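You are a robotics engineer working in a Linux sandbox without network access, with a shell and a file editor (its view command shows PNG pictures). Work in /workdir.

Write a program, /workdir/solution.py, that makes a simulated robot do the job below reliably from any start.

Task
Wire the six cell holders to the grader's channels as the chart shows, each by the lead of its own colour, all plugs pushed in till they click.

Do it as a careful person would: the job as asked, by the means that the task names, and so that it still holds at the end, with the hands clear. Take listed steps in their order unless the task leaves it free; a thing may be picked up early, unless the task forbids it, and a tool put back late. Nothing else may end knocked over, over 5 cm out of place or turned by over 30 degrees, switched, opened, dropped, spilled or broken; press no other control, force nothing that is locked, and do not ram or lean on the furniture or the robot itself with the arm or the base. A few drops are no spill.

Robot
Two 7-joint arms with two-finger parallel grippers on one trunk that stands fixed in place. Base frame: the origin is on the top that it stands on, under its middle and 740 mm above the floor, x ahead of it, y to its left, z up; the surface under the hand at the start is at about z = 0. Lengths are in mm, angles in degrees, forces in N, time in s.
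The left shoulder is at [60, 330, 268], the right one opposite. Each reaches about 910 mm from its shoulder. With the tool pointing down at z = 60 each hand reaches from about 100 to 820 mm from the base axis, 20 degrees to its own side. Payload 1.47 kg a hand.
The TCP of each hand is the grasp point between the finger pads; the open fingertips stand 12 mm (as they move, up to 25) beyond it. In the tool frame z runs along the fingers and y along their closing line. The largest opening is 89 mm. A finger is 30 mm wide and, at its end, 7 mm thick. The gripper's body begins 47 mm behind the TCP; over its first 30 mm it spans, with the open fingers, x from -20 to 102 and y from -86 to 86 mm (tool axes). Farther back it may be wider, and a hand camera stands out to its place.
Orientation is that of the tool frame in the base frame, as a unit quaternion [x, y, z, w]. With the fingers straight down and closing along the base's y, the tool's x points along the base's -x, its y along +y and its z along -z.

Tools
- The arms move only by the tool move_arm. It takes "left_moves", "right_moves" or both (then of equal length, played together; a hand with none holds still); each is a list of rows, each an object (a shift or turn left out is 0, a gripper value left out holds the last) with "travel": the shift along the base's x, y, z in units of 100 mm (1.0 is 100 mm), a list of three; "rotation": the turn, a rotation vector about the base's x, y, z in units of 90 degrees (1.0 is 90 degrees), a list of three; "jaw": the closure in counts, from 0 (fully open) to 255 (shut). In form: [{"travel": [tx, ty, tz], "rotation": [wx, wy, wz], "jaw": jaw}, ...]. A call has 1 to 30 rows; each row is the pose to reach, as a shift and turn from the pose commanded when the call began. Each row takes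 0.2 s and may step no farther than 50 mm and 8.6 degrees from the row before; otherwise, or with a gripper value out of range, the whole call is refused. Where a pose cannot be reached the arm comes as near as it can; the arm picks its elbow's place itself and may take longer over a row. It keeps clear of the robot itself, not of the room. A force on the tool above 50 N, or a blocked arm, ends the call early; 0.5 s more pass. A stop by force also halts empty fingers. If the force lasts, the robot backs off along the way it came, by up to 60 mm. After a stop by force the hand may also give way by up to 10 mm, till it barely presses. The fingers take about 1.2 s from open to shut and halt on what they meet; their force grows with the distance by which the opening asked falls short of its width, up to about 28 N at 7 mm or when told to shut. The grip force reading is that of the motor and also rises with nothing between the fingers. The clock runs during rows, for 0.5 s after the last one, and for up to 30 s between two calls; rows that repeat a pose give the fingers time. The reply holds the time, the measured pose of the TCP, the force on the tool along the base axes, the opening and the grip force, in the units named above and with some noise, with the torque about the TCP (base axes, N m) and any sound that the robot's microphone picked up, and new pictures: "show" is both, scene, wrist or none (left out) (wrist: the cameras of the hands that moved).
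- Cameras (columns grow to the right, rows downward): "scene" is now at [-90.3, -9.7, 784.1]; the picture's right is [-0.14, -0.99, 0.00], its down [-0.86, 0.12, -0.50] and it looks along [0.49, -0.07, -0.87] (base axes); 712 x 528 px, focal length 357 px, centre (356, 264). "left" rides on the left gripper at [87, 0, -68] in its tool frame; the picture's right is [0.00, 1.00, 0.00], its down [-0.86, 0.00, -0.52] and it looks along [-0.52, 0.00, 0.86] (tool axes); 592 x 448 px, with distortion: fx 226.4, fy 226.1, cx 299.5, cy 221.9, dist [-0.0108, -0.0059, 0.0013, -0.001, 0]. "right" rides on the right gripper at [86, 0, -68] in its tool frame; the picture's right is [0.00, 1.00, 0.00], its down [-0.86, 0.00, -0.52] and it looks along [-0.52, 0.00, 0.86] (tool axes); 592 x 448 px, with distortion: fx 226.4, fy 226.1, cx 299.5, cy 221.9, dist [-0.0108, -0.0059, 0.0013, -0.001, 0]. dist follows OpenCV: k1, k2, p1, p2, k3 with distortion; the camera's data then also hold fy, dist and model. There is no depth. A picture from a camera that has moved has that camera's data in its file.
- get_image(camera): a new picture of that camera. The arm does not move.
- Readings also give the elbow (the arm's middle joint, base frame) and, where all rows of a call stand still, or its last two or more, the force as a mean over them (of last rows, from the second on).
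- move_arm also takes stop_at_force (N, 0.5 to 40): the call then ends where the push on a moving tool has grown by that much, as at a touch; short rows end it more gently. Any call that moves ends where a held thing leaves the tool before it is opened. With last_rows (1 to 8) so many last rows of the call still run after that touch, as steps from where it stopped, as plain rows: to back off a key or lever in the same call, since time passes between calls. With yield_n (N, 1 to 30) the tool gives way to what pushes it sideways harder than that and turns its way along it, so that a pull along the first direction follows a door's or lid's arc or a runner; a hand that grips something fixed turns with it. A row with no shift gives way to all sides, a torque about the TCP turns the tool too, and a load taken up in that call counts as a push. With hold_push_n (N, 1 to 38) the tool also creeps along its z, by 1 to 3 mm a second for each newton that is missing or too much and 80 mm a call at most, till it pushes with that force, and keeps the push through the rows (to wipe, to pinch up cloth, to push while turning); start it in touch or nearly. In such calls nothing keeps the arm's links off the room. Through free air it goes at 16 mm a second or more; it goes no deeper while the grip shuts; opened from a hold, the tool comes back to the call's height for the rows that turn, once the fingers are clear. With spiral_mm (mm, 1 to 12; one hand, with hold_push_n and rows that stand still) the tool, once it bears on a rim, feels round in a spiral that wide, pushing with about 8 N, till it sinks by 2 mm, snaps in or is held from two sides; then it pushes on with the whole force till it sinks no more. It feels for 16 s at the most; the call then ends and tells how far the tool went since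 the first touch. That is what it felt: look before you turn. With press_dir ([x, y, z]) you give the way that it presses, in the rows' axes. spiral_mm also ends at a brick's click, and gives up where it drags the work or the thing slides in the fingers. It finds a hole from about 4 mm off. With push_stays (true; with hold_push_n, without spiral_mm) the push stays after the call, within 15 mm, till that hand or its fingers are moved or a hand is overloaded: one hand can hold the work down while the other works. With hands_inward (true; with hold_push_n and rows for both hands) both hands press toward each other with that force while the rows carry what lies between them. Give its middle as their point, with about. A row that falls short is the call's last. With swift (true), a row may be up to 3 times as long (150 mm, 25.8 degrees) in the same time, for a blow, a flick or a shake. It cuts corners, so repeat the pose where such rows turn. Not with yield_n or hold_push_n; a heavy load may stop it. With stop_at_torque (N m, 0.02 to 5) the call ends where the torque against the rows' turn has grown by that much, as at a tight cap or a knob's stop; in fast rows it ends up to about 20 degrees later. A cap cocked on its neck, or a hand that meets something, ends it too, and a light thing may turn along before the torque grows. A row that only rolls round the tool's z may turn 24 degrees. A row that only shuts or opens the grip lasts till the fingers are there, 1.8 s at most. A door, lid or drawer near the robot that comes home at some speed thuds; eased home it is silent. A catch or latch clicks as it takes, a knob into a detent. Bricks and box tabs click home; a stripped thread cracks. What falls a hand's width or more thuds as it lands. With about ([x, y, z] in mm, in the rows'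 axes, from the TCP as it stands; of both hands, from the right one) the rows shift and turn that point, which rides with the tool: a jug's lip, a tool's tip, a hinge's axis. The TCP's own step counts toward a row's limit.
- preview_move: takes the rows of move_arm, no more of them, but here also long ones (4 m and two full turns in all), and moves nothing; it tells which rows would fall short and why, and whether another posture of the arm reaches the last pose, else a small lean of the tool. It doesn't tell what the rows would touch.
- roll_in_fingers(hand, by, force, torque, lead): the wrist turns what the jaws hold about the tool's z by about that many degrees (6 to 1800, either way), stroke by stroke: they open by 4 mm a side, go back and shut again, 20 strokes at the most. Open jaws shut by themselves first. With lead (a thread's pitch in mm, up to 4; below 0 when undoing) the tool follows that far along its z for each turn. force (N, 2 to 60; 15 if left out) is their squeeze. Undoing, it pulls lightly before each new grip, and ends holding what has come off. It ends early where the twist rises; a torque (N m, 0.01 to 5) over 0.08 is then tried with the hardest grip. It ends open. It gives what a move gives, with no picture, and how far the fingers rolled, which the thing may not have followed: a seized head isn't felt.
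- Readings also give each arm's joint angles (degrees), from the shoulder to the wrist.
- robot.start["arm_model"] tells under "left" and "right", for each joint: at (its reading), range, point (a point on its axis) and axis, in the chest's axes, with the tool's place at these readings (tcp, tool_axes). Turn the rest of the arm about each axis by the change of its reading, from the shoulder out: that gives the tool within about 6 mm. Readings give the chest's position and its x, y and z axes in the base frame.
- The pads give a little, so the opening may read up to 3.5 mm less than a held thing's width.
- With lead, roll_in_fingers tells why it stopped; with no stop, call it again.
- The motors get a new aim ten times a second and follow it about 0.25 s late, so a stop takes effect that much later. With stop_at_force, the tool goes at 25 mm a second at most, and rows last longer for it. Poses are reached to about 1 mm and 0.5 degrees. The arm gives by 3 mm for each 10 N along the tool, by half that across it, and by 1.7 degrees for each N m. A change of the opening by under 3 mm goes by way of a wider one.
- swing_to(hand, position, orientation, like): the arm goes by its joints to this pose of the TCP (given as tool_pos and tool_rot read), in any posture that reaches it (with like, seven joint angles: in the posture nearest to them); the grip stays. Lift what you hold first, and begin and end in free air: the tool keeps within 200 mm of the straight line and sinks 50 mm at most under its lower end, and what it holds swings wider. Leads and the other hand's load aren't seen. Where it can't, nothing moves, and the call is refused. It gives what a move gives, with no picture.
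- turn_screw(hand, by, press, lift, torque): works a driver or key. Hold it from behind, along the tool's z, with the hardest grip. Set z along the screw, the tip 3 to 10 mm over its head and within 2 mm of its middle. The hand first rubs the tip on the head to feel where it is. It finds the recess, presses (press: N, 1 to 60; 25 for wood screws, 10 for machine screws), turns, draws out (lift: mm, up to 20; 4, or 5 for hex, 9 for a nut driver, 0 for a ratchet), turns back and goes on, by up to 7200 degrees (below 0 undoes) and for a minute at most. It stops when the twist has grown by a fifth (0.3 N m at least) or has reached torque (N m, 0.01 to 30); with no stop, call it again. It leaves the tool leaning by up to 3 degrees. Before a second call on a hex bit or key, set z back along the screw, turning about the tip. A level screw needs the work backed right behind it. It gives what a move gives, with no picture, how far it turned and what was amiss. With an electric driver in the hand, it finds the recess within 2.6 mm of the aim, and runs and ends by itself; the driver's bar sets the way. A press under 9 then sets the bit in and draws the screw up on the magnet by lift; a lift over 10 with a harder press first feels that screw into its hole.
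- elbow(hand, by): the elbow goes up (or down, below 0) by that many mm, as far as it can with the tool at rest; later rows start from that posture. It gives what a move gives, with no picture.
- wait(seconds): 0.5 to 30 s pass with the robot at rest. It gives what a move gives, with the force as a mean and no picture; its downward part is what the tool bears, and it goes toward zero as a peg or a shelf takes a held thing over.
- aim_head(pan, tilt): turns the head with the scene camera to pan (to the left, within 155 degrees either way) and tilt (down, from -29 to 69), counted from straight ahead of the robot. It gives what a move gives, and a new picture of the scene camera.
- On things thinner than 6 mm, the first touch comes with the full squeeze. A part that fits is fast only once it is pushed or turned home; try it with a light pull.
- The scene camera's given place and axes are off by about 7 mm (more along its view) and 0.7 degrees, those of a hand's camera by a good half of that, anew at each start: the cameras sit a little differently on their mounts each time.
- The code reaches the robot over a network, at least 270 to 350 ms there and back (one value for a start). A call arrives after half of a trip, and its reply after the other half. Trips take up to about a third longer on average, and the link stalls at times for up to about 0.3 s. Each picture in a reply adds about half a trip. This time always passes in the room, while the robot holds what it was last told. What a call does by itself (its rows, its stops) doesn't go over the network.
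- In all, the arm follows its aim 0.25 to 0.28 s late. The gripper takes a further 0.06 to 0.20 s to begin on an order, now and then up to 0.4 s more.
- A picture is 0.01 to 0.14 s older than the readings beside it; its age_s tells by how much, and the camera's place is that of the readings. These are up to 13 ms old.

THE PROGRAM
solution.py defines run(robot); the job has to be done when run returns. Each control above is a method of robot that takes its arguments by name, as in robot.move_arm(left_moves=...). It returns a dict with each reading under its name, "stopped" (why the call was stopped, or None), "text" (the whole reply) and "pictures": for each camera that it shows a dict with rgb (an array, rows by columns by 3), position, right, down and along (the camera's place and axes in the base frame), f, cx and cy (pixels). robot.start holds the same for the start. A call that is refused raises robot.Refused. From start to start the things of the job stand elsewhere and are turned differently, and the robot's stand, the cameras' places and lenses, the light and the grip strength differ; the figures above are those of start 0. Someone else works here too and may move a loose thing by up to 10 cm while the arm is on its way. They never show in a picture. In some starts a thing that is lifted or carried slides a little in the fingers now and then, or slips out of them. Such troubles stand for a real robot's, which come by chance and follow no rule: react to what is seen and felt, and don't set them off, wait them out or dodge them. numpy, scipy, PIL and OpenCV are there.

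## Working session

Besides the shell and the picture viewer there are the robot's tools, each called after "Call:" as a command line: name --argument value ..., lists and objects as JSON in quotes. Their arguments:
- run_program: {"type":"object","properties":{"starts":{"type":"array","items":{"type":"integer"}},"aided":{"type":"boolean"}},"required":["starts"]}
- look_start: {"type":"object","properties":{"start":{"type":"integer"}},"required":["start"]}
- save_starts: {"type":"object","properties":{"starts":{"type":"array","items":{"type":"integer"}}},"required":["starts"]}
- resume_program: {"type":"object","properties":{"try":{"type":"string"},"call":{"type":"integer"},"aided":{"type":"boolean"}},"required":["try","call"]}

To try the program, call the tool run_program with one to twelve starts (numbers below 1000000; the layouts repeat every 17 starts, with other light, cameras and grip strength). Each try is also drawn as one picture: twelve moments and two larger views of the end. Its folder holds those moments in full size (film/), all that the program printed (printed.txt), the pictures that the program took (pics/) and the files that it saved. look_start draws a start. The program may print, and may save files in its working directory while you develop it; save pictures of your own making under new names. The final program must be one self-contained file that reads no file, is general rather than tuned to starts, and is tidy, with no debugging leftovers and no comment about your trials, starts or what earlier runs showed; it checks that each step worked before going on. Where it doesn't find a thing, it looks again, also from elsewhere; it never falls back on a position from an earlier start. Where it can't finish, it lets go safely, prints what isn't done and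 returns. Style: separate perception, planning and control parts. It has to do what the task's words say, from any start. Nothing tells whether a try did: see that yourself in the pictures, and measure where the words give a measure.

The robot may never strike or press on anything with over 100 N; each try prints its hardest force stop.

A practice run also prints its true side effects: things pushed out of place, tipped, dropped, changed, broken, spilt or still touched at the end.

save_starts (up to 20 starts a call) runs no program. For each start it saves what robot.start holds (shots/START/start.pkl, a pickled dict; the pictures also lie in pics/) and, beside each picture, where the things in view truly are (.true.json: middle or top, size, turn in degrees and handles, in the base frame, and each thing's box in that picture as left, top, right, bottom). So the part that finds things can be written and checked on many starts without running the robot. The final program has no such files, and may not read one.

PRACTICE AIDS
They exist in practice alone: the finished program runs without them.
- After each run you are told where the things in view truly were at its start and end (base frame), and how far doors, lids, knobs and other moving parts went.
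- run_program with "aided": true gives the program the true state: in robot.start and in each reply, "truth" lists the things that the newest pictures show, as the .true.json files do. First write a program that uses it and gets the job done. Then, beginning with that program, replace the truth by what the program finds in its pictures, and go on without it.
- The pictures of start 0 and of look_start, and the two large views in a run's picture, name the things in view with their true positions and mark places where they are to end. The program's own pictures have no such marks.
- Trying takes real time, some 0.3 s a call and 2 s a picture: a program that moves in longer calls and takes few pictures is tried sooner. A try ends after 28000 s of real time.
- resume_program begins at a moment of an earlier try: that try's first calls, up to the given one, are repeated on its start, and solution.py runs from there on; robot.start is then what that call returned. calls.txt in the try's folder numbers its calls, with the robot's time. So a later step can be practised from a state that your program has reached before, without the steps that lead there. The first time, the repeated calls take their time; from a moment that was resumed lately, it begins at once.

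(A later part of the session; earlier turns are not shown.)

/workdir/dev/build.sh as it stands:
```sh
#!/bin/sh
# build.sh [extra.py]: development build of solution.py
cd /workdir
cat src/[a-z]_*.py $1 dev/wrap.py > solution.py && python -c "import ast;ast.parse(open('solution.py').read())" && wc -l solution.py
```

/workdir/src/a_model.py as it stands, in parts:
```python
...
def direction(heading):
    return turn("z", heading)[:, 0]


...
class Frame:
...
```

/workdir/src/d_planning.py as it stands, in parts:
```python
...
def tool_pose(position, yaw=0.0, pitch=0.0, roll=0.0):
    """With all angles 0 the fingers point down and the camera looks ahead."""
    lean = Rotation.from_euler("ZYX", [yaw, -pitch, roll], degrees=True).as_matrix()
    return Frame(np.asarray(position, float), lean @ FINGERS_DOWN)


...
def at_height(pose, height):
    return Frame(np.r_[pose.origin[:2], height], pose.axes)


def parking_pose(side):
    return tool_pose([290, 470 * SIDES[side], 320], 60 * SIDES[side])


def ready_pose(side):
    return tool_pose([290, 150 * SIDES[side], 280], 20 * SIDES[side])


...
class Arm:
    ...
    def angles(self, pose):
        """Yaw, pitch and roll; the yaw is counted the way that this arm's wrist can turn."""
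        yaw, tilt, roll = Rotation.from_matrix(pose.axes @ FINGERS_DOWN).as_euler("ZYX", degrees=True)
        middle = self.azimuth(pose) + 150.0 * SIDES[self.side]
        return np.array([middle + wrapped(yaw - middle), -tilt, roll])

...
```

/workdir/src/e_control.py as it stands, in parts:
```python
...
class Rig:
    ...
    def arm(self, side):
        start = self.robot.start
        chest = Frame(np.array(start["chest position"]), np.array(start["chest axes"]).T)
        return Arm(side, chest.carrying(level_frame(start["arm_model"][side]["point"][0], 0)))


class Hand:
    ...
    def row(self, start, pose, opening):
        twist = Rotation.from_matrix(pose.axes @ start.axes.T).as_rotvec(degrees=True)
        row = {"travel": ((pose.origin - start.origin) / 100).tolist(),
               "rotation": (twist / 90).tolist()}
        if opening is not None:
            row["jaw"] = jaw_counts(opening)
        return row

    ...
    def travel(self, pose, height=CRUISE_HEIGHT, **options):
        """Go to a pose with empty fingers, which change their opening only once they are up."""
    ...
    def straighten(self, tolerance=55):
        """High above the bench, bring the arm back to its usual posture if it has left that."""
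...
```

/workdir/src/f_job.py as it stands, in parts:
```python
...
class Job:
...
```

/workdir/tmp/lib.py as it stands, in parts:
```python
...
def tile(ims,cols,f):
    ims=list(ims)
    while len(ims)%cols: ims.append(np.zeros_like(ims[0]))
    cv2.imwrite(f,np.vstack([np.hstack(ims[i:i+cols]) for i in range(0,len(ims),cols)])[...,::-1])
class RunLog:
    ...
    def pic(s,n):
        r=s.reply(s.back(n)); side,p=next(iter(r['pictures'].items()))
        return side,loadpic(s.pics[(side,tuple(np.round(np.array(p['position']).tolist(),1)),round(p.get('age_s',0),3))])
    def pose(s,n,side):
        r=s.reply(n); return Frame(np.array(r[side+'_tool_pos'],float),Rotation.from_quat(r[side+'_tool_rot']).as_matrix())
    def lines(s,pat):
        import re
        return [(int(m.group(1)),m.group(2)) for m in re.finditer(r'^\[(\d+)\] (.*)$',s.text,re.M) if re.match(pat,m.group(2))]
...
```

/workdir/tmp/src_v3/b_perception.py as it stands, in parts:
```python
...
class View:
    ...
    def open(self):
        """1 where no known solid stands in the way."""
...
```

View /workdir/tmp/b.png

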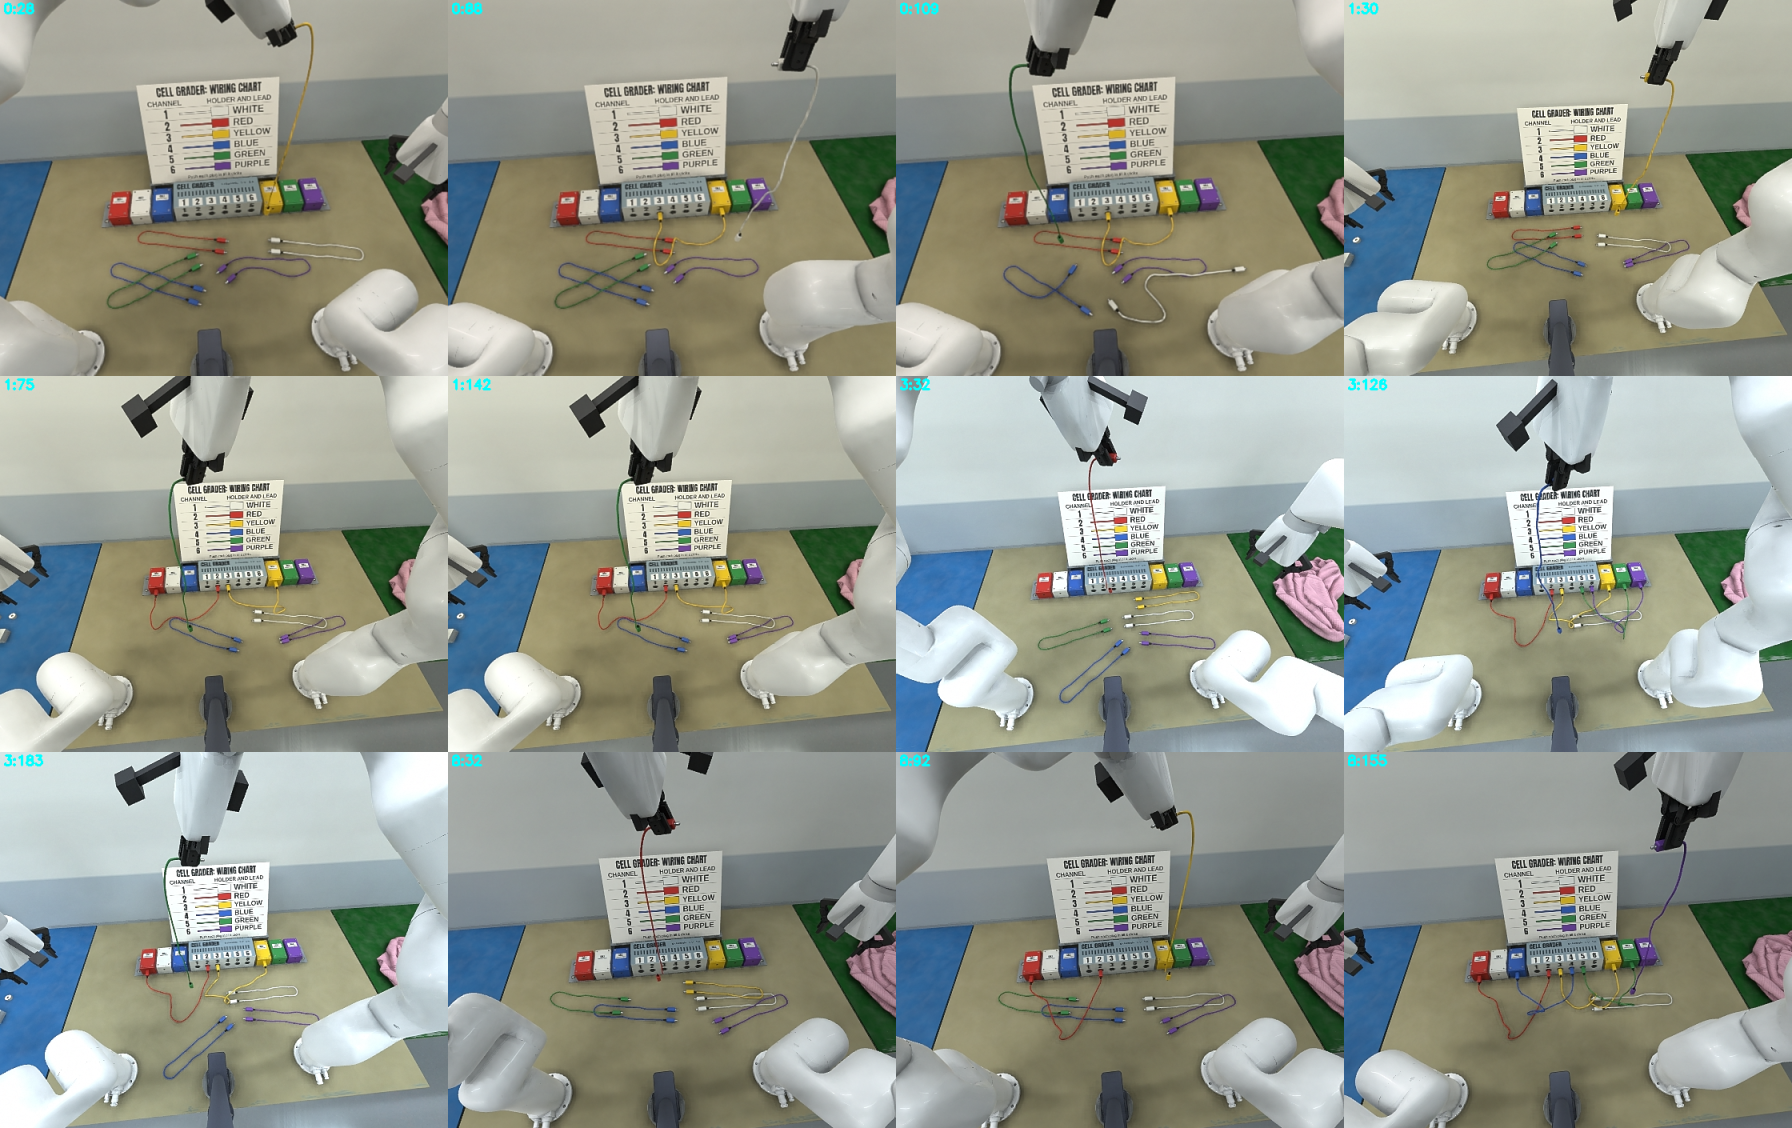

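```bash
cd /workdir && python - <<'E'
exec(open('/workdir/tmp/lib.py').read())
for s in range(12):
    L=RunLog('runs/016_start%d'%s)
    tasks=L.lines('task')
    for n,t in L.lines('SETBACK (the lead is caught|the \w+ arm|the grasp is out)'):
        tk=[x for m,x in tasks if m<=n][-1]; m0=[m for m,x in tasks if m<=n][-1]
        pulls=[x[5:] for m,x in L.lines('pull') if m0<m<=n]
        # last call that missed
        desc=''
        for k in range(m0+1,n+1):
            name,kw,r=L.calls[k-1]
            if name!='move_arm': continue
            side='left' if 'left_moves' in kw else 'right'
            rows=kw[side+'_moves']
            if 'travel' not in rows[-1]: continue
            p0=L.pose(k-1,side); p1=L.pose(k,side); want=p0.origin+100*np.array(rows[-1]['travel'])
            if np.linalg.norm(want-p1.origin)>6 and kw.get('stop_at_force') in (None,3.5):
                desc='#%d %s want %s got %s %s J%s'%(k,side[0],want.round().astype(int),p1.origin.round().astype(int),'STOP' if r['stopped'] else '',np.array(r[side+'_joint angles']).round().astype(int)); txt=r['text']
        print(s,n,t[8:20],tk.split()[1][0],tk.split()[2],pulls[-1:],desc)
E
```

```text
1 96 the right ar D red [] #96 r want [ 94 229  99] got [126 167 154]  J[ 53  12  31 116  -8  53 108]
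2 206 the lead is  D purple ['[1.93, 1.61, -1.19]'] #205 r want [ 266 -277  231] got [ 267 -277  112] STOP J[ 29 -49 -18 174 -17  55 -27]
2 217 the lead is  D purple ['[2.39, 1.17, -1.07]'] #216 r want [ 268 -255  240] got [ 268 -254   97] STOP J[ 38 -45 -24 175 -22  50   0]
2 236 the lead is  D purple ['[2.85, 1.39, -1.09]'] #235 l want [ 244 -264  240] got [ 246 -264  100] STOP J[ 70  37   4  87  -3  56 108]
2 247 the left arm D purple [] #247 l want [ 155 -333   99] got [ 171 -265  151]  J[ 67  31  16  89 -10  62  92]
2 253 the left arm D purple [] #253 l want [ 164 -260   99] got [ 168 -251  132]  J[74 29  7 94 -4 58 18]
2 259 the right ar D purple [] #259 r want [ 187 -309   99] got [ 189 -306  133]  J[ 38 -96 -30 181 -30  95   2]
2 267 the left arm D purple [] #267 l want [ 156 -335   99] got [ 170 -274  147]  J[71 33 11 86 -7 62 96]
3 208 the lead is  D green ['[2.55, 1.67, -1.42]'] #207 l want [ 261 -215  240] got [ 263 -214  117] STOP J[ 46  31  28  98 -17  56 116]
4 213 the lead is  D white ['[1.02, -3.67, -1.83]'] #212 l want [306 245 167] got [274 212 166] STOP J[ 99 -84 -55 158 -55  96   9]
4 225 the lead is  D white ['[0.38, -2.03, -1.33]'] #224 l want [268 203 199] got [268 199 169] STOP J[ 86 -65 -47 160 -43  79  45]
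4 237 the lead is  D white ['[0.42, -2.3, -1.11]'] #236 l want [293 181 240] got [295 179 160] STOP J[ 55 -37 -22 159 -16  57   4]
4 263 the right ar D white [] #263 r want [ 82 215  99] got [ 98 180 145]  J[ 60  15  27 115  -9  52  89]
5 222 the lead is  D white ['[1.21, -2.71, -1.79]'] 
6 51 the lead is  D yellow ['[0.56, -2.22, -0.94]'] #50 l want [355 365 167] got [336 345 168] STOP J[  32  -42  -33  158  -25   62 -108]
6 63 the lead is  D yellow ['[0.5, -2.46, -1.19]'] #62 l want [334 297 199] got [334 297 170] STOP J[ 30 -39 -22 158 -16  60 -60]
6 74 the lead is  D yellow ['[-0.12, -2.92, -1.45]'] #73 l want [398 304 207] got [398 303 198] STOP J[ 33 -26 -26 145 -13  60 -54]
7 153 the left arm D white [] #153 l want [  45 -203   99] got [  84 -147  154]  J[ 50   8  39 122  -7  52  97]
7 161 the left arm D white [] #161 l want [  45 -239   99] got [  98 -155  163]  J[ 52   9  35 119  -6  54  94]
7 177 the left arm D white [] #177 l want [  46 -201   99] got [  84 -146  154]  J[ 51   8  38 122  -7  52  94]
7 192 the lead is  P white ['[1.36, 1.16, -3.0]'] #188 l want [ 295 -196  300] got [ 274 -226  233] STOP J[ 88  26 -24  83  11  73  60]
7 207 the lead is  P white ['[1.49, 1.33, -3.28]'] #203 l want [ 307 -198  300] got [ 287 -232  231] STOP J[  67   27    2   80   -1   73 -112]
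7 300 the left arm D purple [] #300 l want [ 175 -205   99] got [ 179 -199  131]  J[ 68  20  11 108  -5  53   6]
8 58 the lead is  D red ['[2.25, -2.49, -2.61]'] #57 l want [263 198 240] got [264 198 231] STOP J[  35  -48   -2  155   -1   73 -107]
8 238 the lead is  P blue [] #234 r want [410 125 100] got [399 123 100]  J[176 -77 -89  98 -77  89 -86]
8 253 the lead is  D blue [] #253 l want [ 248 -344  223] got [ 248 -343  108]  J[-84 -67 125  48  50  82 -23]
10 47 the left arm P yellow [] #47 l want [ 117 -164   78] got [ 137 -125  146]  J[ 66   0  17 134 -11  39 -39]
10 71 the lead is  D yellow ['[1.79, 0.04, -1.33]'] #70 r want [170 -21 240] got [171 -21 198] STOP J[ 26 -34  40 146  24  64 -54]
10 83 the lead is  D yellow ['[1.93, 0.44, -1.37]'] #82 l want [186 -45 240] got [187 -46 206] STOP J[ 103  -15  -30  134   -9   59 -137]
11 52 the lead is  D red ['[1.83, 0.98, -1.48]'] #51 l want [ 201 -182  240] got [ 205 -182  174] STOP J[  47   17   30  107  -10   58 -150]
11 197 the lead is  D green [] #197 r want [354 335 240] got [334 301 239]  J[  62   64   29   18  -26  100 -129]
11 319 the grasp is D purple [] #319 l want [ 203 -306   40] got [ 202 -306   47]  J[ 51  56  41  76 -38  62  -3]<stdin>:5: SyntaxWarning: invalid escape sequence '\w'
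```

```bash
cd /workdir && python - <<'E'
exec(open('/workdir/tmp/lib.py').read())
ims=[]
for s in (1,7,4,8,11,5,3,9):
    L=RunLog('runs/016_start%d'%s)
    ov=[n for n,_ in L.lines('plugs')]
    ps=[n for n,t in L.lines('pushed') if 'snap' in t]
    ns=[ov[0]]+[next((o for o in ov if o>ps[k]),ov[-1]) if k<len(ps) else ov[-1] for k in (1,3,5,7)]
    for n in ns:
        side,p=L.pic(n); im=p['rgb'][::-1,::-1][130:400,30:580].copy(); cv2.putText(im,'%d:%d'%(s,n),(4,16),0,0.55,(0,255,255),2); ims.append(cv2.resize(im,None,fx=.68,fy=.68,interpolation=cv2.INTER_AREA))
tile(ims,5,'tmp/b.png')
E
```

```text
(no output)
```

View /workdir/tmp/b.png

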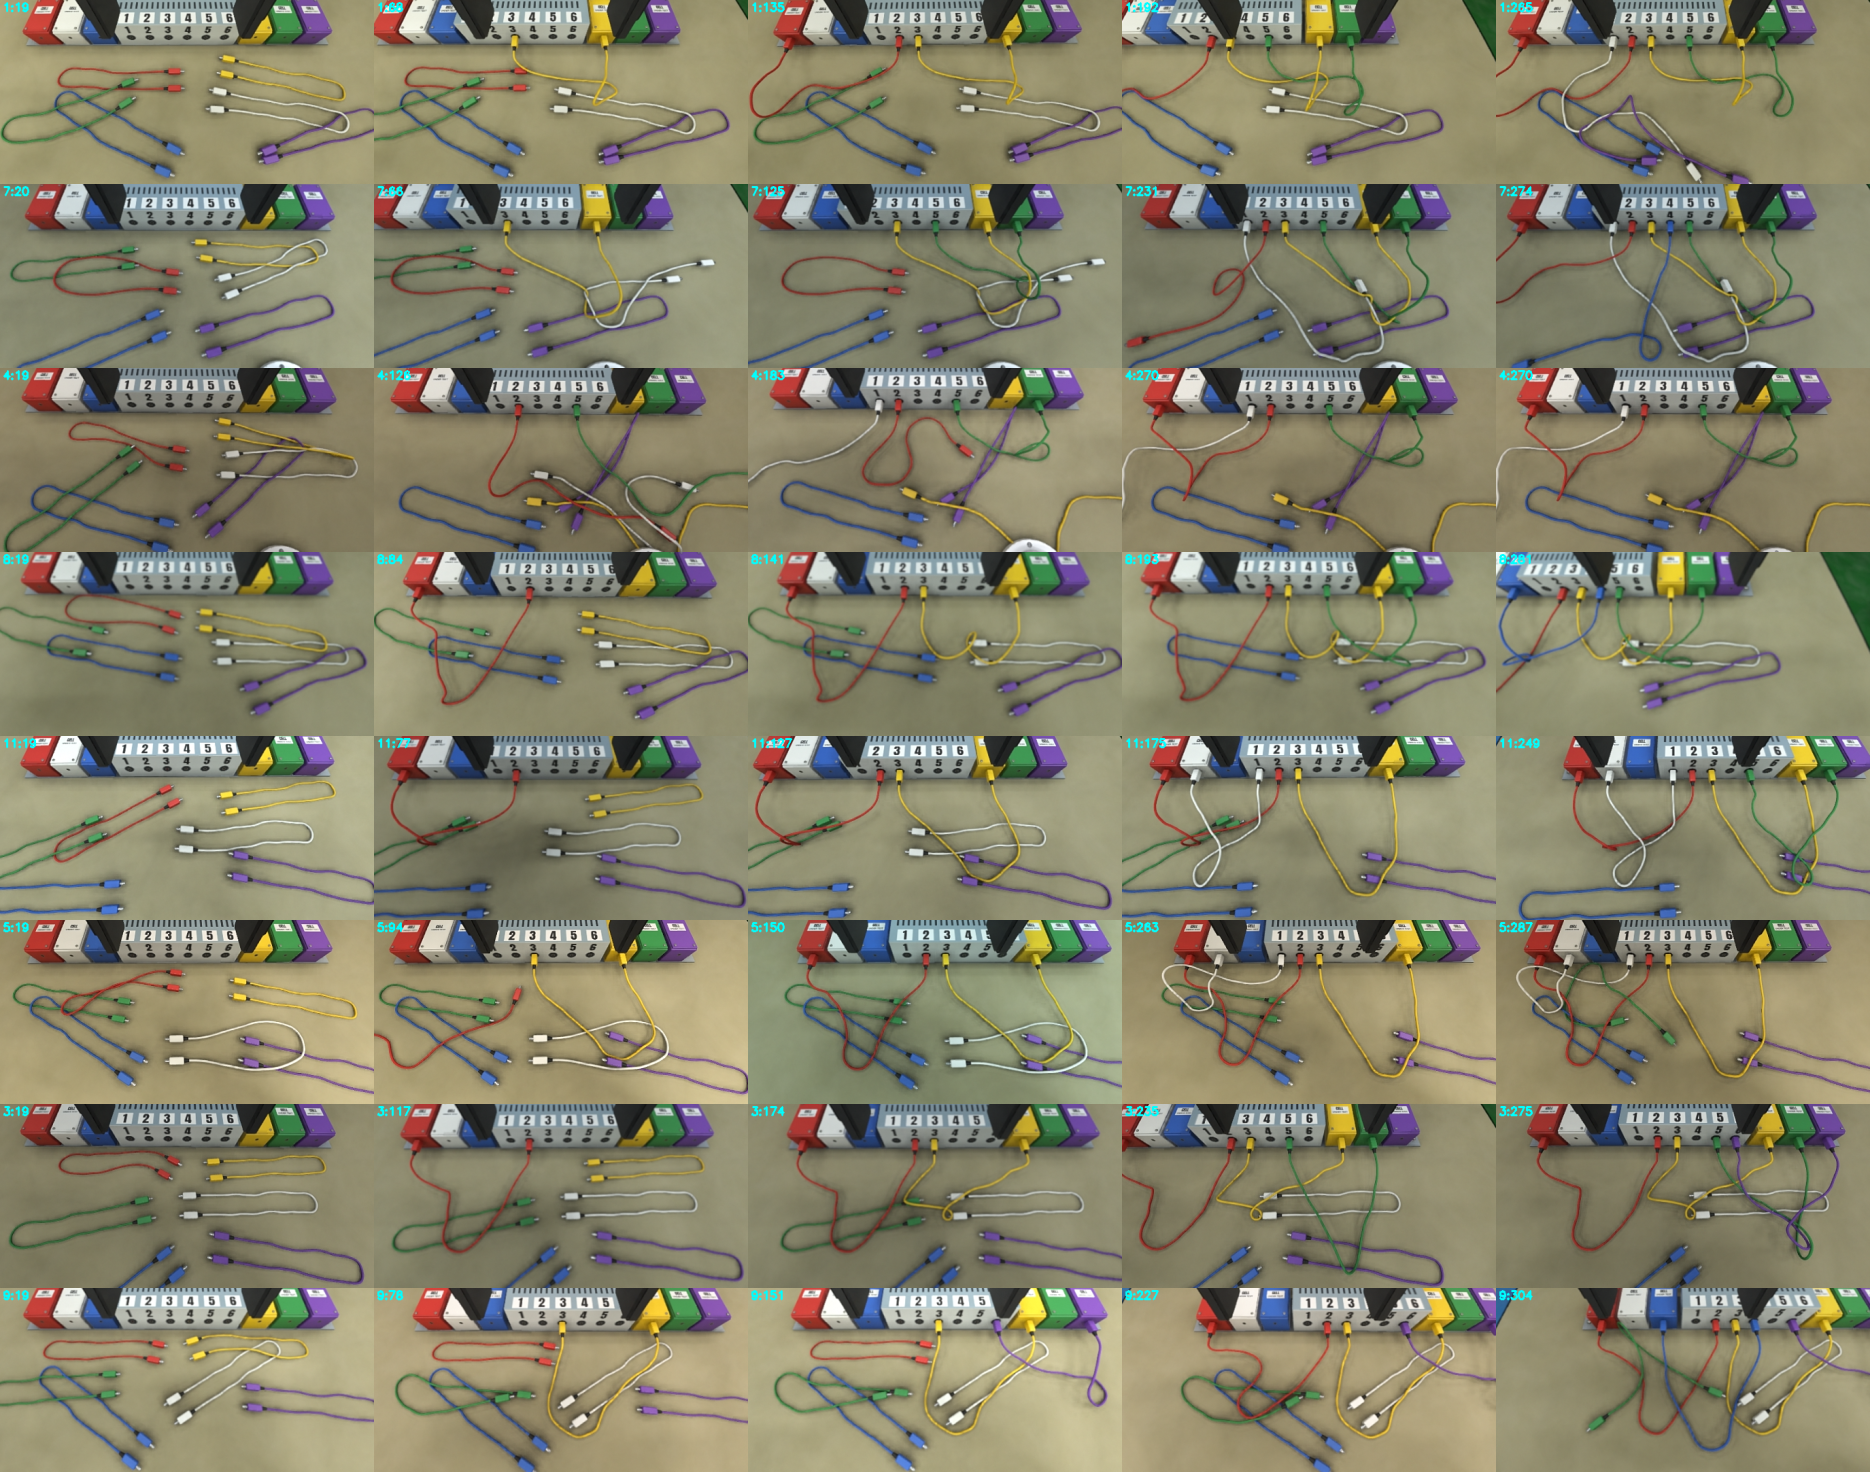

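```bash
cd /workdir && ls runs | tr '\n' ' '; python - <<'E'
exec(open('/workdir/tmp/lib.py').read())
ims=[]
for d in ('015_start0','015_start1','015_start2','015_start5','015_start8'):
    L=RunLog('runs/'+d)
    ov=[n for n,_ in L.lines('plugs')]
    ps=[n for n,t in L.lines('pushed') if 'snap' in t]
    ns=[next((o for o in ov if o>ps[k]),ov[-1]) if k<len(ps) else ov[-1] for k in range(10)]
    for n in ns:
        side,p=L.pic(n); im=p['rgb'][::-1,::-1][135:385,30:580].copy(); cv2.putText(im,'%s:%d'%(d[-1],n),(4,16),0,0.55,(0,255,255),2); ims.append(cv2.resize(im,None,fx=.66,fy=.66,interpolation=cv2.INTER_AREA))
tile(ims,5,'tmp/b.png')
E
```

```text
002_start1 003_start0 004_start0 005_start0 006_start0 007_start0 009_start0 010_start0 011_start0 011_start1 011_start2 011_start3 012_start2 013_start0 014_start1 015_start0 015_start1 015_start2 015_start4 015_start5 015_start6 015_start7 015_start8 016_start0 016_start1 016_start10 016_start11 016_start2 016_start3 016_start4 016_start5 016_start6 016_start7 016_start8 016_start9 
```

View /workdir/tmp/b.png

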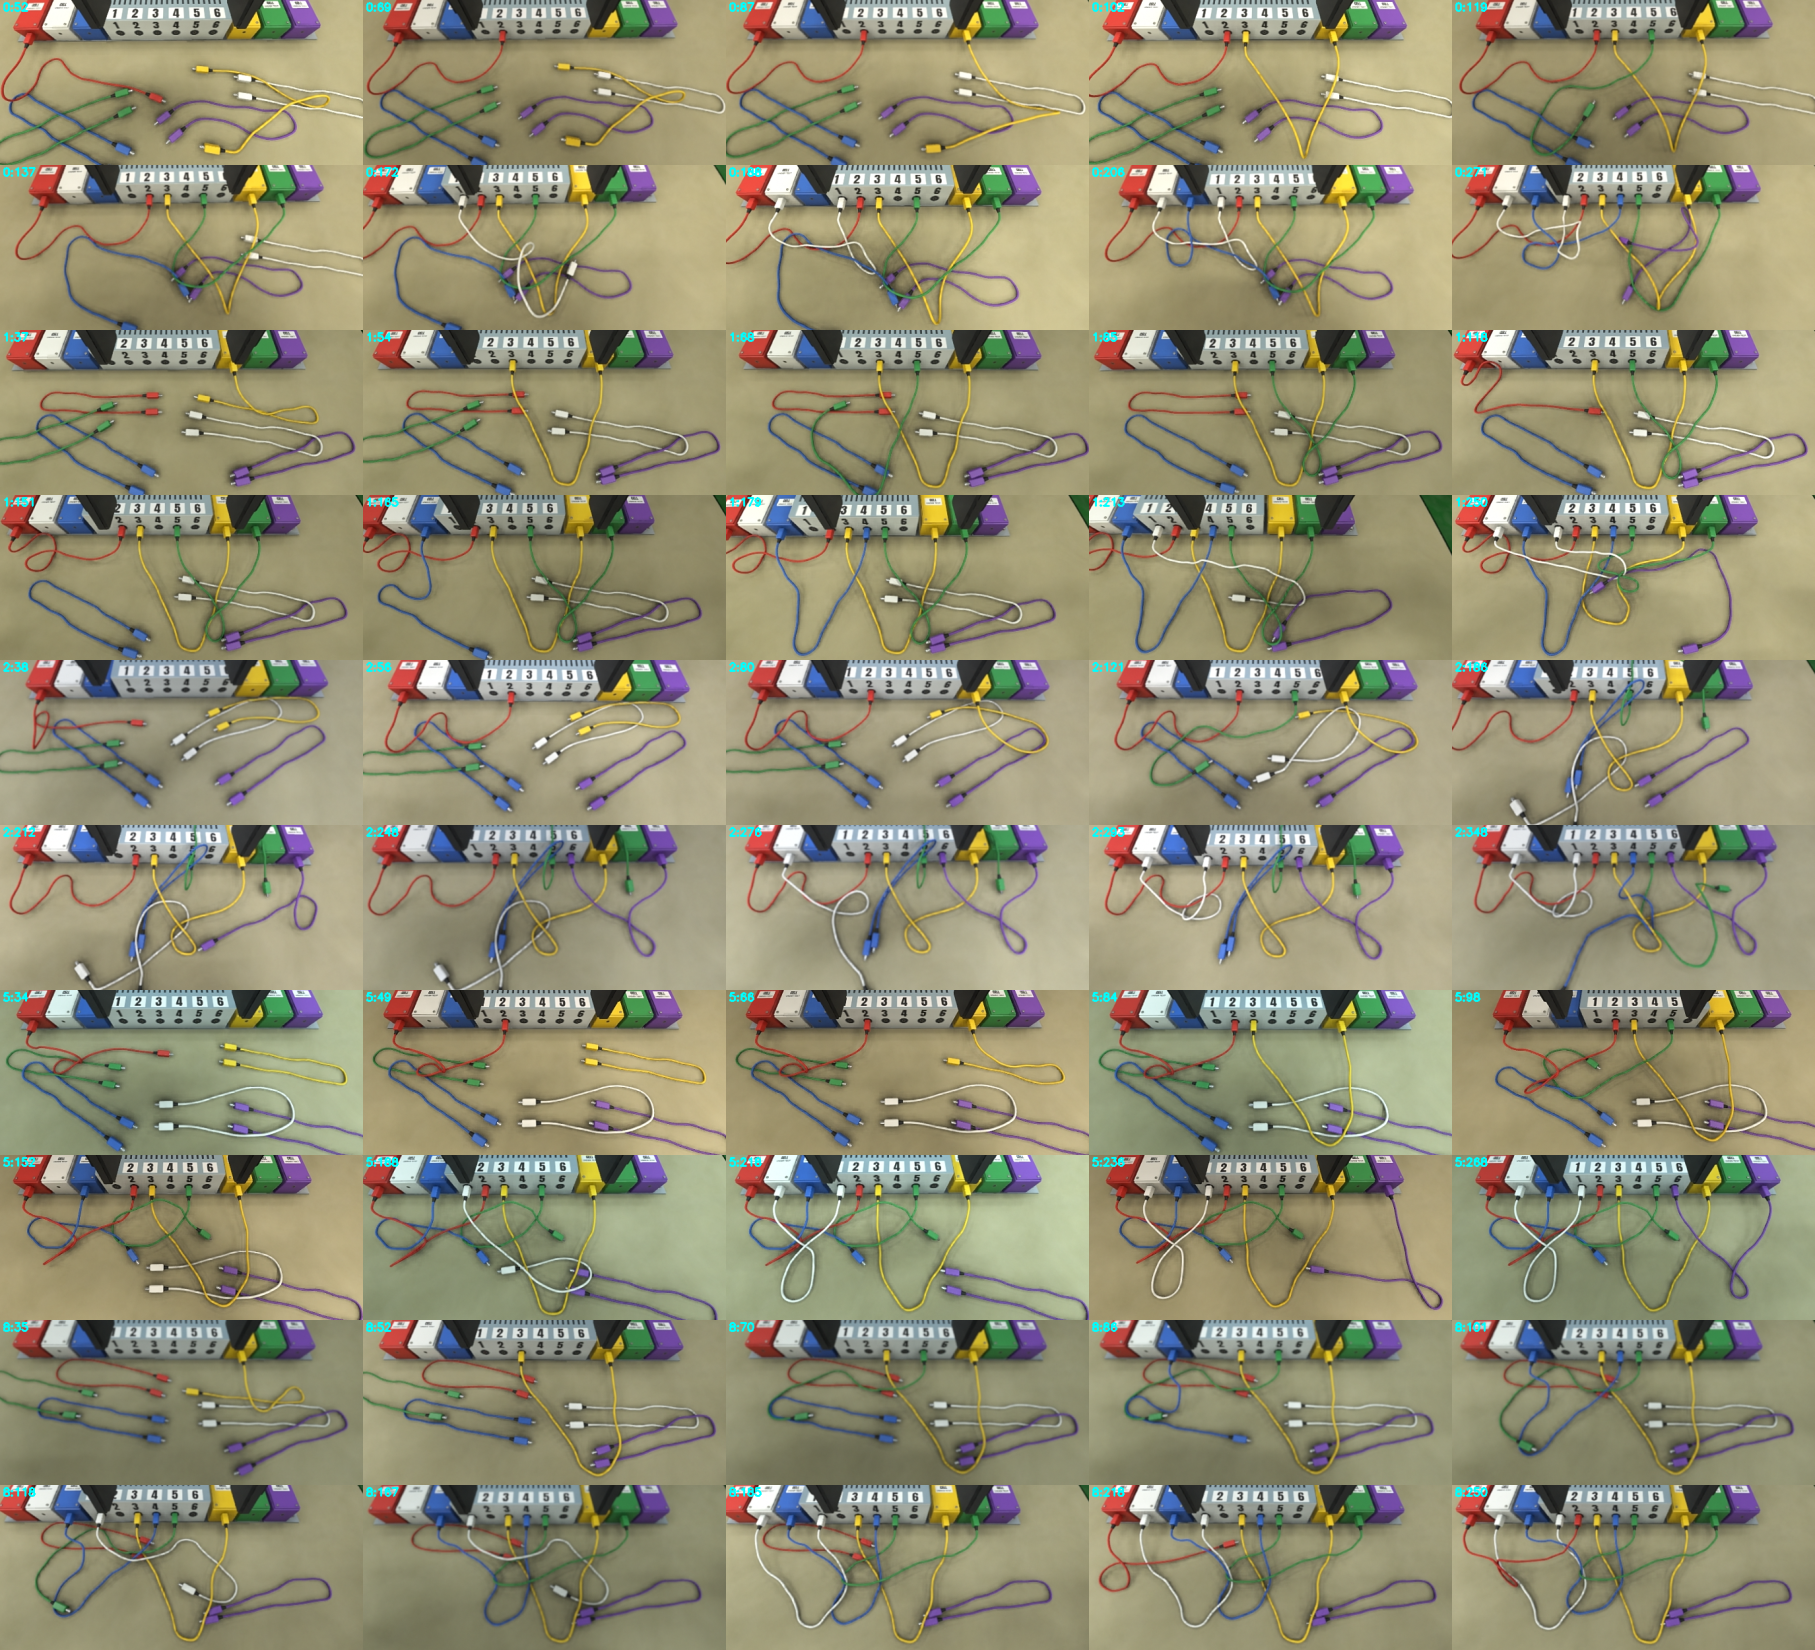

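```bash
cd /workdir && cp -r src tmp/src_v4 && cat > dev/exp4.py <<'E'

def dev_run(robot):
    job = Job(robot)
    for hand in job.hands.values():
        hand.travel(parking_pose(hand.side), opening=28)
        hand.straighten()
    hand = job.hands['left']
    hand.travel(ready_pose('left'))
    import time
    for p, yaw in (([200, -200, 28], 90), ([140, -216, 28], 100), ([140, -216, 28], 280), ([180, 250, 28], 90)):
        pose = tool_pose(p, yaw)
        rows = [hand.row(hand.pose, q, None) for q in (at_height(pose, 130), pose)]
        t = time.time()
        r = robot.preview_move(left_moves=rows)
        print(round(time.time() - t, 1), {k: v for k, v in r.items() if k not in ('truth', 'pictures')})
    print(robot.start['arm_model']['left'])
_plain_run = run
E
cat > dev/wrap.py <<'E'


# ---------------- development wrapper ----------------
import pickle as _pickle, time as _time, traceback as _tb
np.set_printoptions(precision=1, suppress=True, linewidth=220, legacy='1.25')
_CALLS = []
_LOG = open('log.txt', 'w')
MOST_ROUNDS = globals().get('DEV_ROUNDS', 26)
def log(*a):
    print('[%d]' % len(_CALLS), *[round(x, 2) if isinstance(x, (float, np.floating)) else x for x in a], flush=True, file=_LOG)
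def _strip(r):
    r = dict(r)
    r['pictures'] = {k: {a: b for a, b in v.items() if a != 'rgb'} for k, v in r.get('pictures', {}).items()}
    return r
class _Tap:
    def __init__(s, robot):
        s.r = robot; s.start = robot.start; s.Refused = robot.Refused
    def __getattr__(s, name):
        def f(**kw):
            r = getattr(s.r, name)(**kw)
            _CALLS.append((name, kw, _strip(r)))
            if r.get('heard') and 'hold_push_n' not in kw: log('HEARD', r['heard'])
            if r.get('stopped') and 'hold_push_n' not in kw: log('STOPPED', r['stopped'])
            return r
        return f
_run = globals().get('dev_run', run)
def run(robot):
    t = _time.time()
    try:
        _run(_Tap(robot))
    except Exception:
        print(_tb.format_exc())
    finally:
        _pickle.dump((_strip(robot.start), _CALLS), open('log.pkl', 'wb'))
        print('real', round(_time.time() - t), 'cpu', round(_time.process_time()), 'calls', len(_CALLS), 'clock', _CALLS[-1][2].get('clock') if _CALLS else 0)
E
dev/build.sh dev/exp4.py
```

```text
1802 solution.py
```

Call:
run_program --starts '[0]'

```text
start 0: the program ran to its end; ended at 11 s after 7 calls; force stops 0; side effects: none; picture: runs/017_start0/film.png
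truly, at the start (base frame, mm): red lead middle [374.0, 93.0, 3.0]; red plug middle [319.0, -47.0, 7.0], turned 90.0 degrees; red plug middle [358.0, -56.0, 7.0], turned 74.0 degrees; white lead middle [295.0, -369.0, 3.0]; white plug middle [303.0, -219.0, 7.0], turned 101.0 degrees; white plug middle [342.0, -226.0, 7.0], turned 47.0 degrees; blue lead middle [249.0, 168.0, 3.0]; blue plug middle [171.0, 39.0, 7.0], turned 90.0 degrees; blue plug middle [208.0, 24.0, 7.0], turned 94.0 degrees; yellow lead middle [387.0, -288.0, 3.0]; yellow plug middle [376.0, -139.0, 7.0], turned 86.0 degrees; yellow plug middle [416.0, -141.0, 7.0], turned 41.0 degrees; green lead middle [235.0, 170.0, 4.0]; green plug middle [273.0, 28.0, 7.0], turned -65.0 degrees; green plug middle [311.0, 40.0, 7.0], turned 54.0 degrees; purple lead middle [261.0, -199.0, 3.0]
truly, at the end (base frame, mm): red lead middle [374.0, 93.0, 3.0]; red plug middle [319.0, -47.0, 7.0], turned 90.0 degrees; red plug middle [358.0, -56.0, 7.0], turned 74.0 degrees; white lead middle [295.0, -369.0, 3.0]; white plug middle [303.0, -219.0, 7.0], turned 101.0 degrees; white plug middle [342.0, -226.0, 7.0], turned 47.0 degrees; blue lead middle [249.0, 168.0, 3.0]; blue plug middle [171.0, 39.0, 7.0], turned 90.0 degrees; blue plug middle [208.0, 24.0, 7.0], turned 94.0 degrees; yellow lead middle [387.0, -288.0, 3.0]; yellow plug middle [376.0, -139.0, 7.0], turned 86.0 degrees; yellow plug middle [416.0, -141.0, 7.0], turned 41.0 degrees; green lead middle [235.0, 170.0, 4.0]; green plug middle [273.0, 28.0, 7.0], turned -65.0 degrees; green plug middle [311.0, 40.0, 7.0], turned 54.0 degrees; purple lead middle [261.0, -199.0, 3.0]
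0.4 {'stopped': None, 'text': 'every row is in reach', 'every row is in reach': ''}
0.4 {'stopped': None, 'text': 'every row is in reach', 'every row is in reach': ''}
0.4 {'stopped': None, 'text': 'every row is in reach', 'every row is in reach': ''}
0.6 {'stopped': None, 'text': 'left hand would fall short: row 2 (row 2: joint 2, 4 at its end (1 is at the shoulder); short by 64.0 mm and 0.0 degrees; another posture of the arm reaches the last pose)', 'left hand would fall short': 'row 2 (row 2: joint 2, 4 at its end (1 is at the shoulder); short by 64.0 mm and 0.0 degrees; another posture of the arm reaches the last pose)'}
{'at': [61.75, -30.59, -24.43, 125.15, -12.24, 83.31, -138.15], 'range': [[-175.0, 175.0], [-116.0, 118.0], [-175.0, 175.0], [-3.0, 181.0], [-175.0, 175.0], [-95.0, 178.0], [-175.0, 175.0]], 'point': [[60.0, 330.0, 0.0], [60.0, 330.0, 0.0], [-10.6, 461.4, 252.3], [28.0, 435.4, 276.6], [299.0, 214.8, 311.9], [299.0, 214.8, 311.9], [355.6, 164.1, 214.8]], 'axis': [[0.0, 0.0, -1.0], [0.8809, 0.4733, 0.0], [0.2409, -0.4483, -0.8608], [0.6336, 0.7445, -0.2105], [-0.7398, 0.6626, 0.1166], [0.6672, 0.7449, 0.0], [0.0, -0.0001, 1.0]], 'slides': [False, False, False, False, False, False, False], 'tcp': [355.6, 164.1, 65.0], 'tool_axes': [[-1.0, 0.0, 0.0], [0.0, 1.0, 0.0001], [0.0, 0.0001, -1.0]]}
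real 12 cpu 0 calls 7 clock None
```

```bash
cd /workdir && cat > dev/exp4.py <<'E'

def dev_run(robot):
    import re
    job = Job(robot)
    for hand in job.hands.values():
        hand.travel(parking_pose(hand.side), opening=28)
        hand.straighten()
    hand = job.hands['left']
    hand.travel(ready_pose('left'))
    for base, azs in (((60, -330), (0, 30, 60, 90, 120)), ((60, 330), (-120, -90, -45, 0, 45))):
        for z, tilt in ((28, 0), (120, 0), (28, 20)):
            for az in azs:
                out = []
                for rel in range(0, 360, 45):
                    poses = []
                    for r in range(300, 70, -10):
                        pose = tool_pose(np.r_[base, z] + r * direction(az), az + rel)
                        lean = Rotation.from_rotvec(tilt * direction(az + 90), degrees=True).as_matrix()
                        poses.append(Frame(pose.origin, lean @ pose.axes))
                    first = at_height(poses[0], 130)
                    a0, a1 = np.r_[hand.pose.origin, hand.arm.angles(hand.pose)], np.r_[first.origin, hand.arm.angles(first)]
                    way = [tool_pose(s[:3], *s[3:]) for s in np.linspace(a0, a1, 5)[1:]]
                    t = robot.preview_move(left_moves=[hand.row(hand.pose, q, None) for q in way + poses])['text']
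                    m = re.search(r'short: rows? (\d+)', t)
                    why = re.search(r'\(row \d+: ([^;(]*)', t)
                    out.append('%3s' % (300 - 10 * (int(m.group(1)) - 5) if m else '-') + (why.group(1)[:11].replace('joint ', 'j').replace(' ', '').ljust(8) if why else ' ' * 8))
                    if m: log(t)
                log('MAP', base, z, tilt, '%4d' % az, ' '.join(out))
_plain_run = run
E
dev/build.sh dev/exp4.py
```

```text
1814 solution.py
```

Call:
run_program --starts '[0]' --aided true

```text
start 0: the program ran to its end; ended at 97 s after 243 calls; force stops 0; side effects: none; picture: runs/018_start0/film.png
truly, at the start (base frame, mm): red lead middle [374.0, 93.0, 3.0]; red plug middle [319.0, -47.0, 7.0], turned 90.0 degrees; red plug middle [358.0, -56.0, 7.0], turned 74.0 degrees; white lead middle [295.0, -369.0, 3.0]; white plug middle [303.0, -219.0, 7.0], turned 101.0 degrees; white plug middle [342.0, -226.0, 7.0], turned 47.0 degrees; blue lead middle [249.0, 168.0, 3.0]; blue plug middle [171.0, 39.0, 7.0], turned 90.0 degrees; blue plug middle [208.0, 24.0, 7.0], turned 94.0 degrees; yellow lead middle [387.0, -288.0, 3.0]; yellow plug middle [376.0, -139.0, 7.0], turned 86.0 degrees; yellow plug middle [416.0, -141.0, 7.0], turned 41.0 degrees; green lead middle [235.0, 170.0, 4.0]; green plug middle [273.0, 28.0, 7.0], turned -65.0 degrees; green plug middle [311.0, 40.0, 7.0], turned 54.0 degrees; purple lead middle [261.0, -199.0, 3.0]
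truly, at the end (base frame, mm): red lead middle [374.0, 93.0, 3.0]; red plug middle [319.0, -47.0, 7.0], turned 90.0 degrees; red plug middle [358.0, -56.0, 7.0], turned 74.0 degrees; white lead middle [295.0, -369.0, 3.0]; white plug middle [303.0, -219.0, 7.0], turned 101.0 degrees; white plug middle [342.0, -226.0, 7.0], turned 47.0 degrees; blue lead middle [249.0, 168.0, 3.0]; blue plug middle [171.0, 39.0, 7.0], turned 90.0 degrees; blue plug middle [208.0, 24.0, 7.0], turned 94.0 degrees; yellow lead middle [387.0, -288.0, 3.0]; yellow plug middle [376.0, -139.0, 7.0], turned 86.0 degrees; yellow plug middle [416.0, -141.0, 7.0], turned 41.0 degrees; green lead middle [235.0, 170.0, 4.0]; green plug middle [273.0, 28.0, 7.0], turned -65.0 degrees; green plug middle [311.0, 40.0, 7.0], turned 54.0 degrees; purple lead middle [261.0, -199.0, 3.0]
real 450 cpu 1 calls 243 clock None
```

```bash
cd /workdir && d=$(ls -d runs/* | tail -1); grep MAP $d/log.txt | cut -d' ' -f3-; grep -v MAP $d/log.txt | sed 's/.*(row [0-9]*: //; s/short by.*degrees//' | sort | uniq -c | sort -rn | head -12
```

```text
(60, -330) 28 0    0 310thearmis 310thearmis 310thearmis 310thearmis 310thearmis 310j7at     310j7at     310thearmis
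(60, -330) 28 0   30 170thearmwou 120thearmwou 140thearmwou 120thearmwou 310j7at     310j7at     140thearmwou 120thearmwou
(60, -330) 28 0   60 160thearmwou 110thearmwou 130thearmwou 110thearmwou 300j1,7     270j1at     130thearmwou 120thearmwou
(60, -330) 28 0   90 300thearmwou 300thearmwou 300thearmwou 310thearmwou 300thearmwou 300thearmwou 310thearmwou 300thearmwou
(60, -330) 28 0  120 320thearmwou 320thearmwou 320thearmwou 320thearmwou 320thearmwou 320thearmwou 320thearmwou 320thearmwou
(60, -330) 120 0    0 310thearmis 310thearmis 310thearmis 310thearmis 310thearmis 310j7at     310j7at     310thearmis
(60, -330) 120 0   30 170thearmwou 110thearmwou 120thearmwou 100thearmwou 310j7at     310j7at     120thearmwou 110thearmwou
(60, -330) 120 0   60 170thearmwou 120thearmwou 120thearmwou 120thearmwou 300j1,7     250j1at     120thearmwou 130thearmwou
(60, -330) 120 0   90 160thearmwou 160thearmwou 160thearmwou 310thearmwou 230j1,7     280thearmwou 310thearmwou 160thearmwou
(60, -330) 120 0  120 320thearmwou 320thearmwou 320thearmwou 320thearmwou 320thearmwou 320thearmwou 320thearmwou 320thearmwou
(60, -330) 28 20    0 310thearmis 310thearmis 310thearmis 310thearmis 310thearmis 310j7at     310j7at     310thearmis
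(60, -330) 28 20   30 130thearmwou 100thearmwou 120thearmwou 100thearmwou 310j7at     310j7at     120thearmwou 100thearmwou
(60, -330) 28 20   60 130thearmwou  90thearmwou 110thearmwou  90thearmwou 310j7at     180j1at     110thearmwou 100thearmwou
(60, -330) 28 20   90 310thearmwou 300thearmwou 300thearmwou 310thearmwou 310thearmwou 300thearmwou 310thearmwou 300thearmwou
(60, -330) 28 20  120 320thearmwou 320thearmwou 320thearmwou 320thearmwou 320thearmwou 320thearmwou 320thearmwou 320thearmwou
(60, 330) 28 0 -120 190thearmwou 200thearmwou 190thearmwou 310thearmwou 320thearmwou 310thearmwou 310thearmwou 190thearmwou
(60, 330) 28 0  -90 300thearmwou 300thearmwou 310thearmwou 300thearmwou 300thearmwou 300thearmwou 300thearmwou 300thearmwou
(60, 330) 28 0  -45 170j4at     170j4at     170j4at     170j4at     170j4at     170j4at     310j2,7     320j2,7    
(60, 330) 28 0    0 170thearmwou 170thearmwou 170thearmwou 170j4at     170j4at     310j2,7     320j2,7     320j2,7    
(60, 330) 28 0   45 170thearmwou 180thearmwou 170thearmwou 170j4at     310j2,7     320j2,7     320j2,7     320j2,7    
(60, 330) 120 0 -120 170thearmwou 110thearmwou 130thearmwou 310thearmwou 320thearmwou 310thearmwou 310thearmwou 120j4,7    
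(60, 330) 120 0  -90 170thearmwou 110j2,4     310thearmwou 280thearmwou 120thearmwou 110j2,4     130thearmwou 120j2,4,   
(60, 330) 120 0  -45 170thearmwou 110j2,4     120thearmwou 110j2,4     120thearmwou 110j2,4     310j2,7     320j2,7    
(60, 330) 120 0    0 170thearmwou 110j2,4     130thearmwou 110j2,4     120thearmwou 310j2,7     320j2,7     320j2,7    
(60, 330) 120 0   45 170thearmwou 110j2,4     130thearmwou 110j2,4     310j2,7     320j2,7     320j2,7     320j2,7    
(60, 330) 28 20 -120 310thearmwou 310thearmwou 310thearmwou 310thearmwou 320thearmwou 320thearmwou 310thearmwou 310thearmwou
(60, 330) 28 20  -90 300thearmwou 300thearmwou 310thearmwou 300thearmwou 300thearmwou 300thearmwou 300thearmwou 310j1,7    
(60, 330) 28 20  -45 130thearmwou 100thearmwou 120thearmwou 110j4at      90thearmwou 110thearmwou 310j2,7     320j2,7    
(60, 330) 28 20    0 140thearmwou 100thearmwou 120thearmwou 100thearmwou  90thearmwou 310j2,7     320j2,7     320j2,7    
(60, 330) 28 20   45 140thearmwou 100thearmwou 110thearmwou 100thearmwou 310j2,7     320j2,7     320j2,7     320j2,7    
    138 the arm would meet the robot's body; ; no clear posture reaches the last pose from here)
     27 joint 2, 7 at its end (1 is at the shoulder); ; no clear posture reaches the last pose from here)
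     18 the arm is stretched; ; no clear posture reaches the last pose from here)
     16 the arm would meet the other arm; ; no clear posture reaches the last pose from here)
     13 joint 7 at its end (1 is at the shoulder); ; no clear posture reaches the last pose from here)
     10 joint 4 at its end (1 is at the shoulder); ; no clear posture reaches the last pose from here)
      9 joint 2, 4 at its end (1 is at the shoulder); ; no clear posture reaches the last pose from here)
      4 joint 1, 7 at its end (1 is at the shoulder); ; no clear posture reaches the last pose from here)
      3 joint 1 at its end (1 is at the shoulder); ; no clear posture reaches the last pose from here)
      1 joint 4, 7 at its end (1 is at the shoulder); ; no clear posture reaches the last pose from here)
      1 joint 2, 4, 7 at its end (1 is at the shoulder); ; no clear posture reaches the last pose from here)
```

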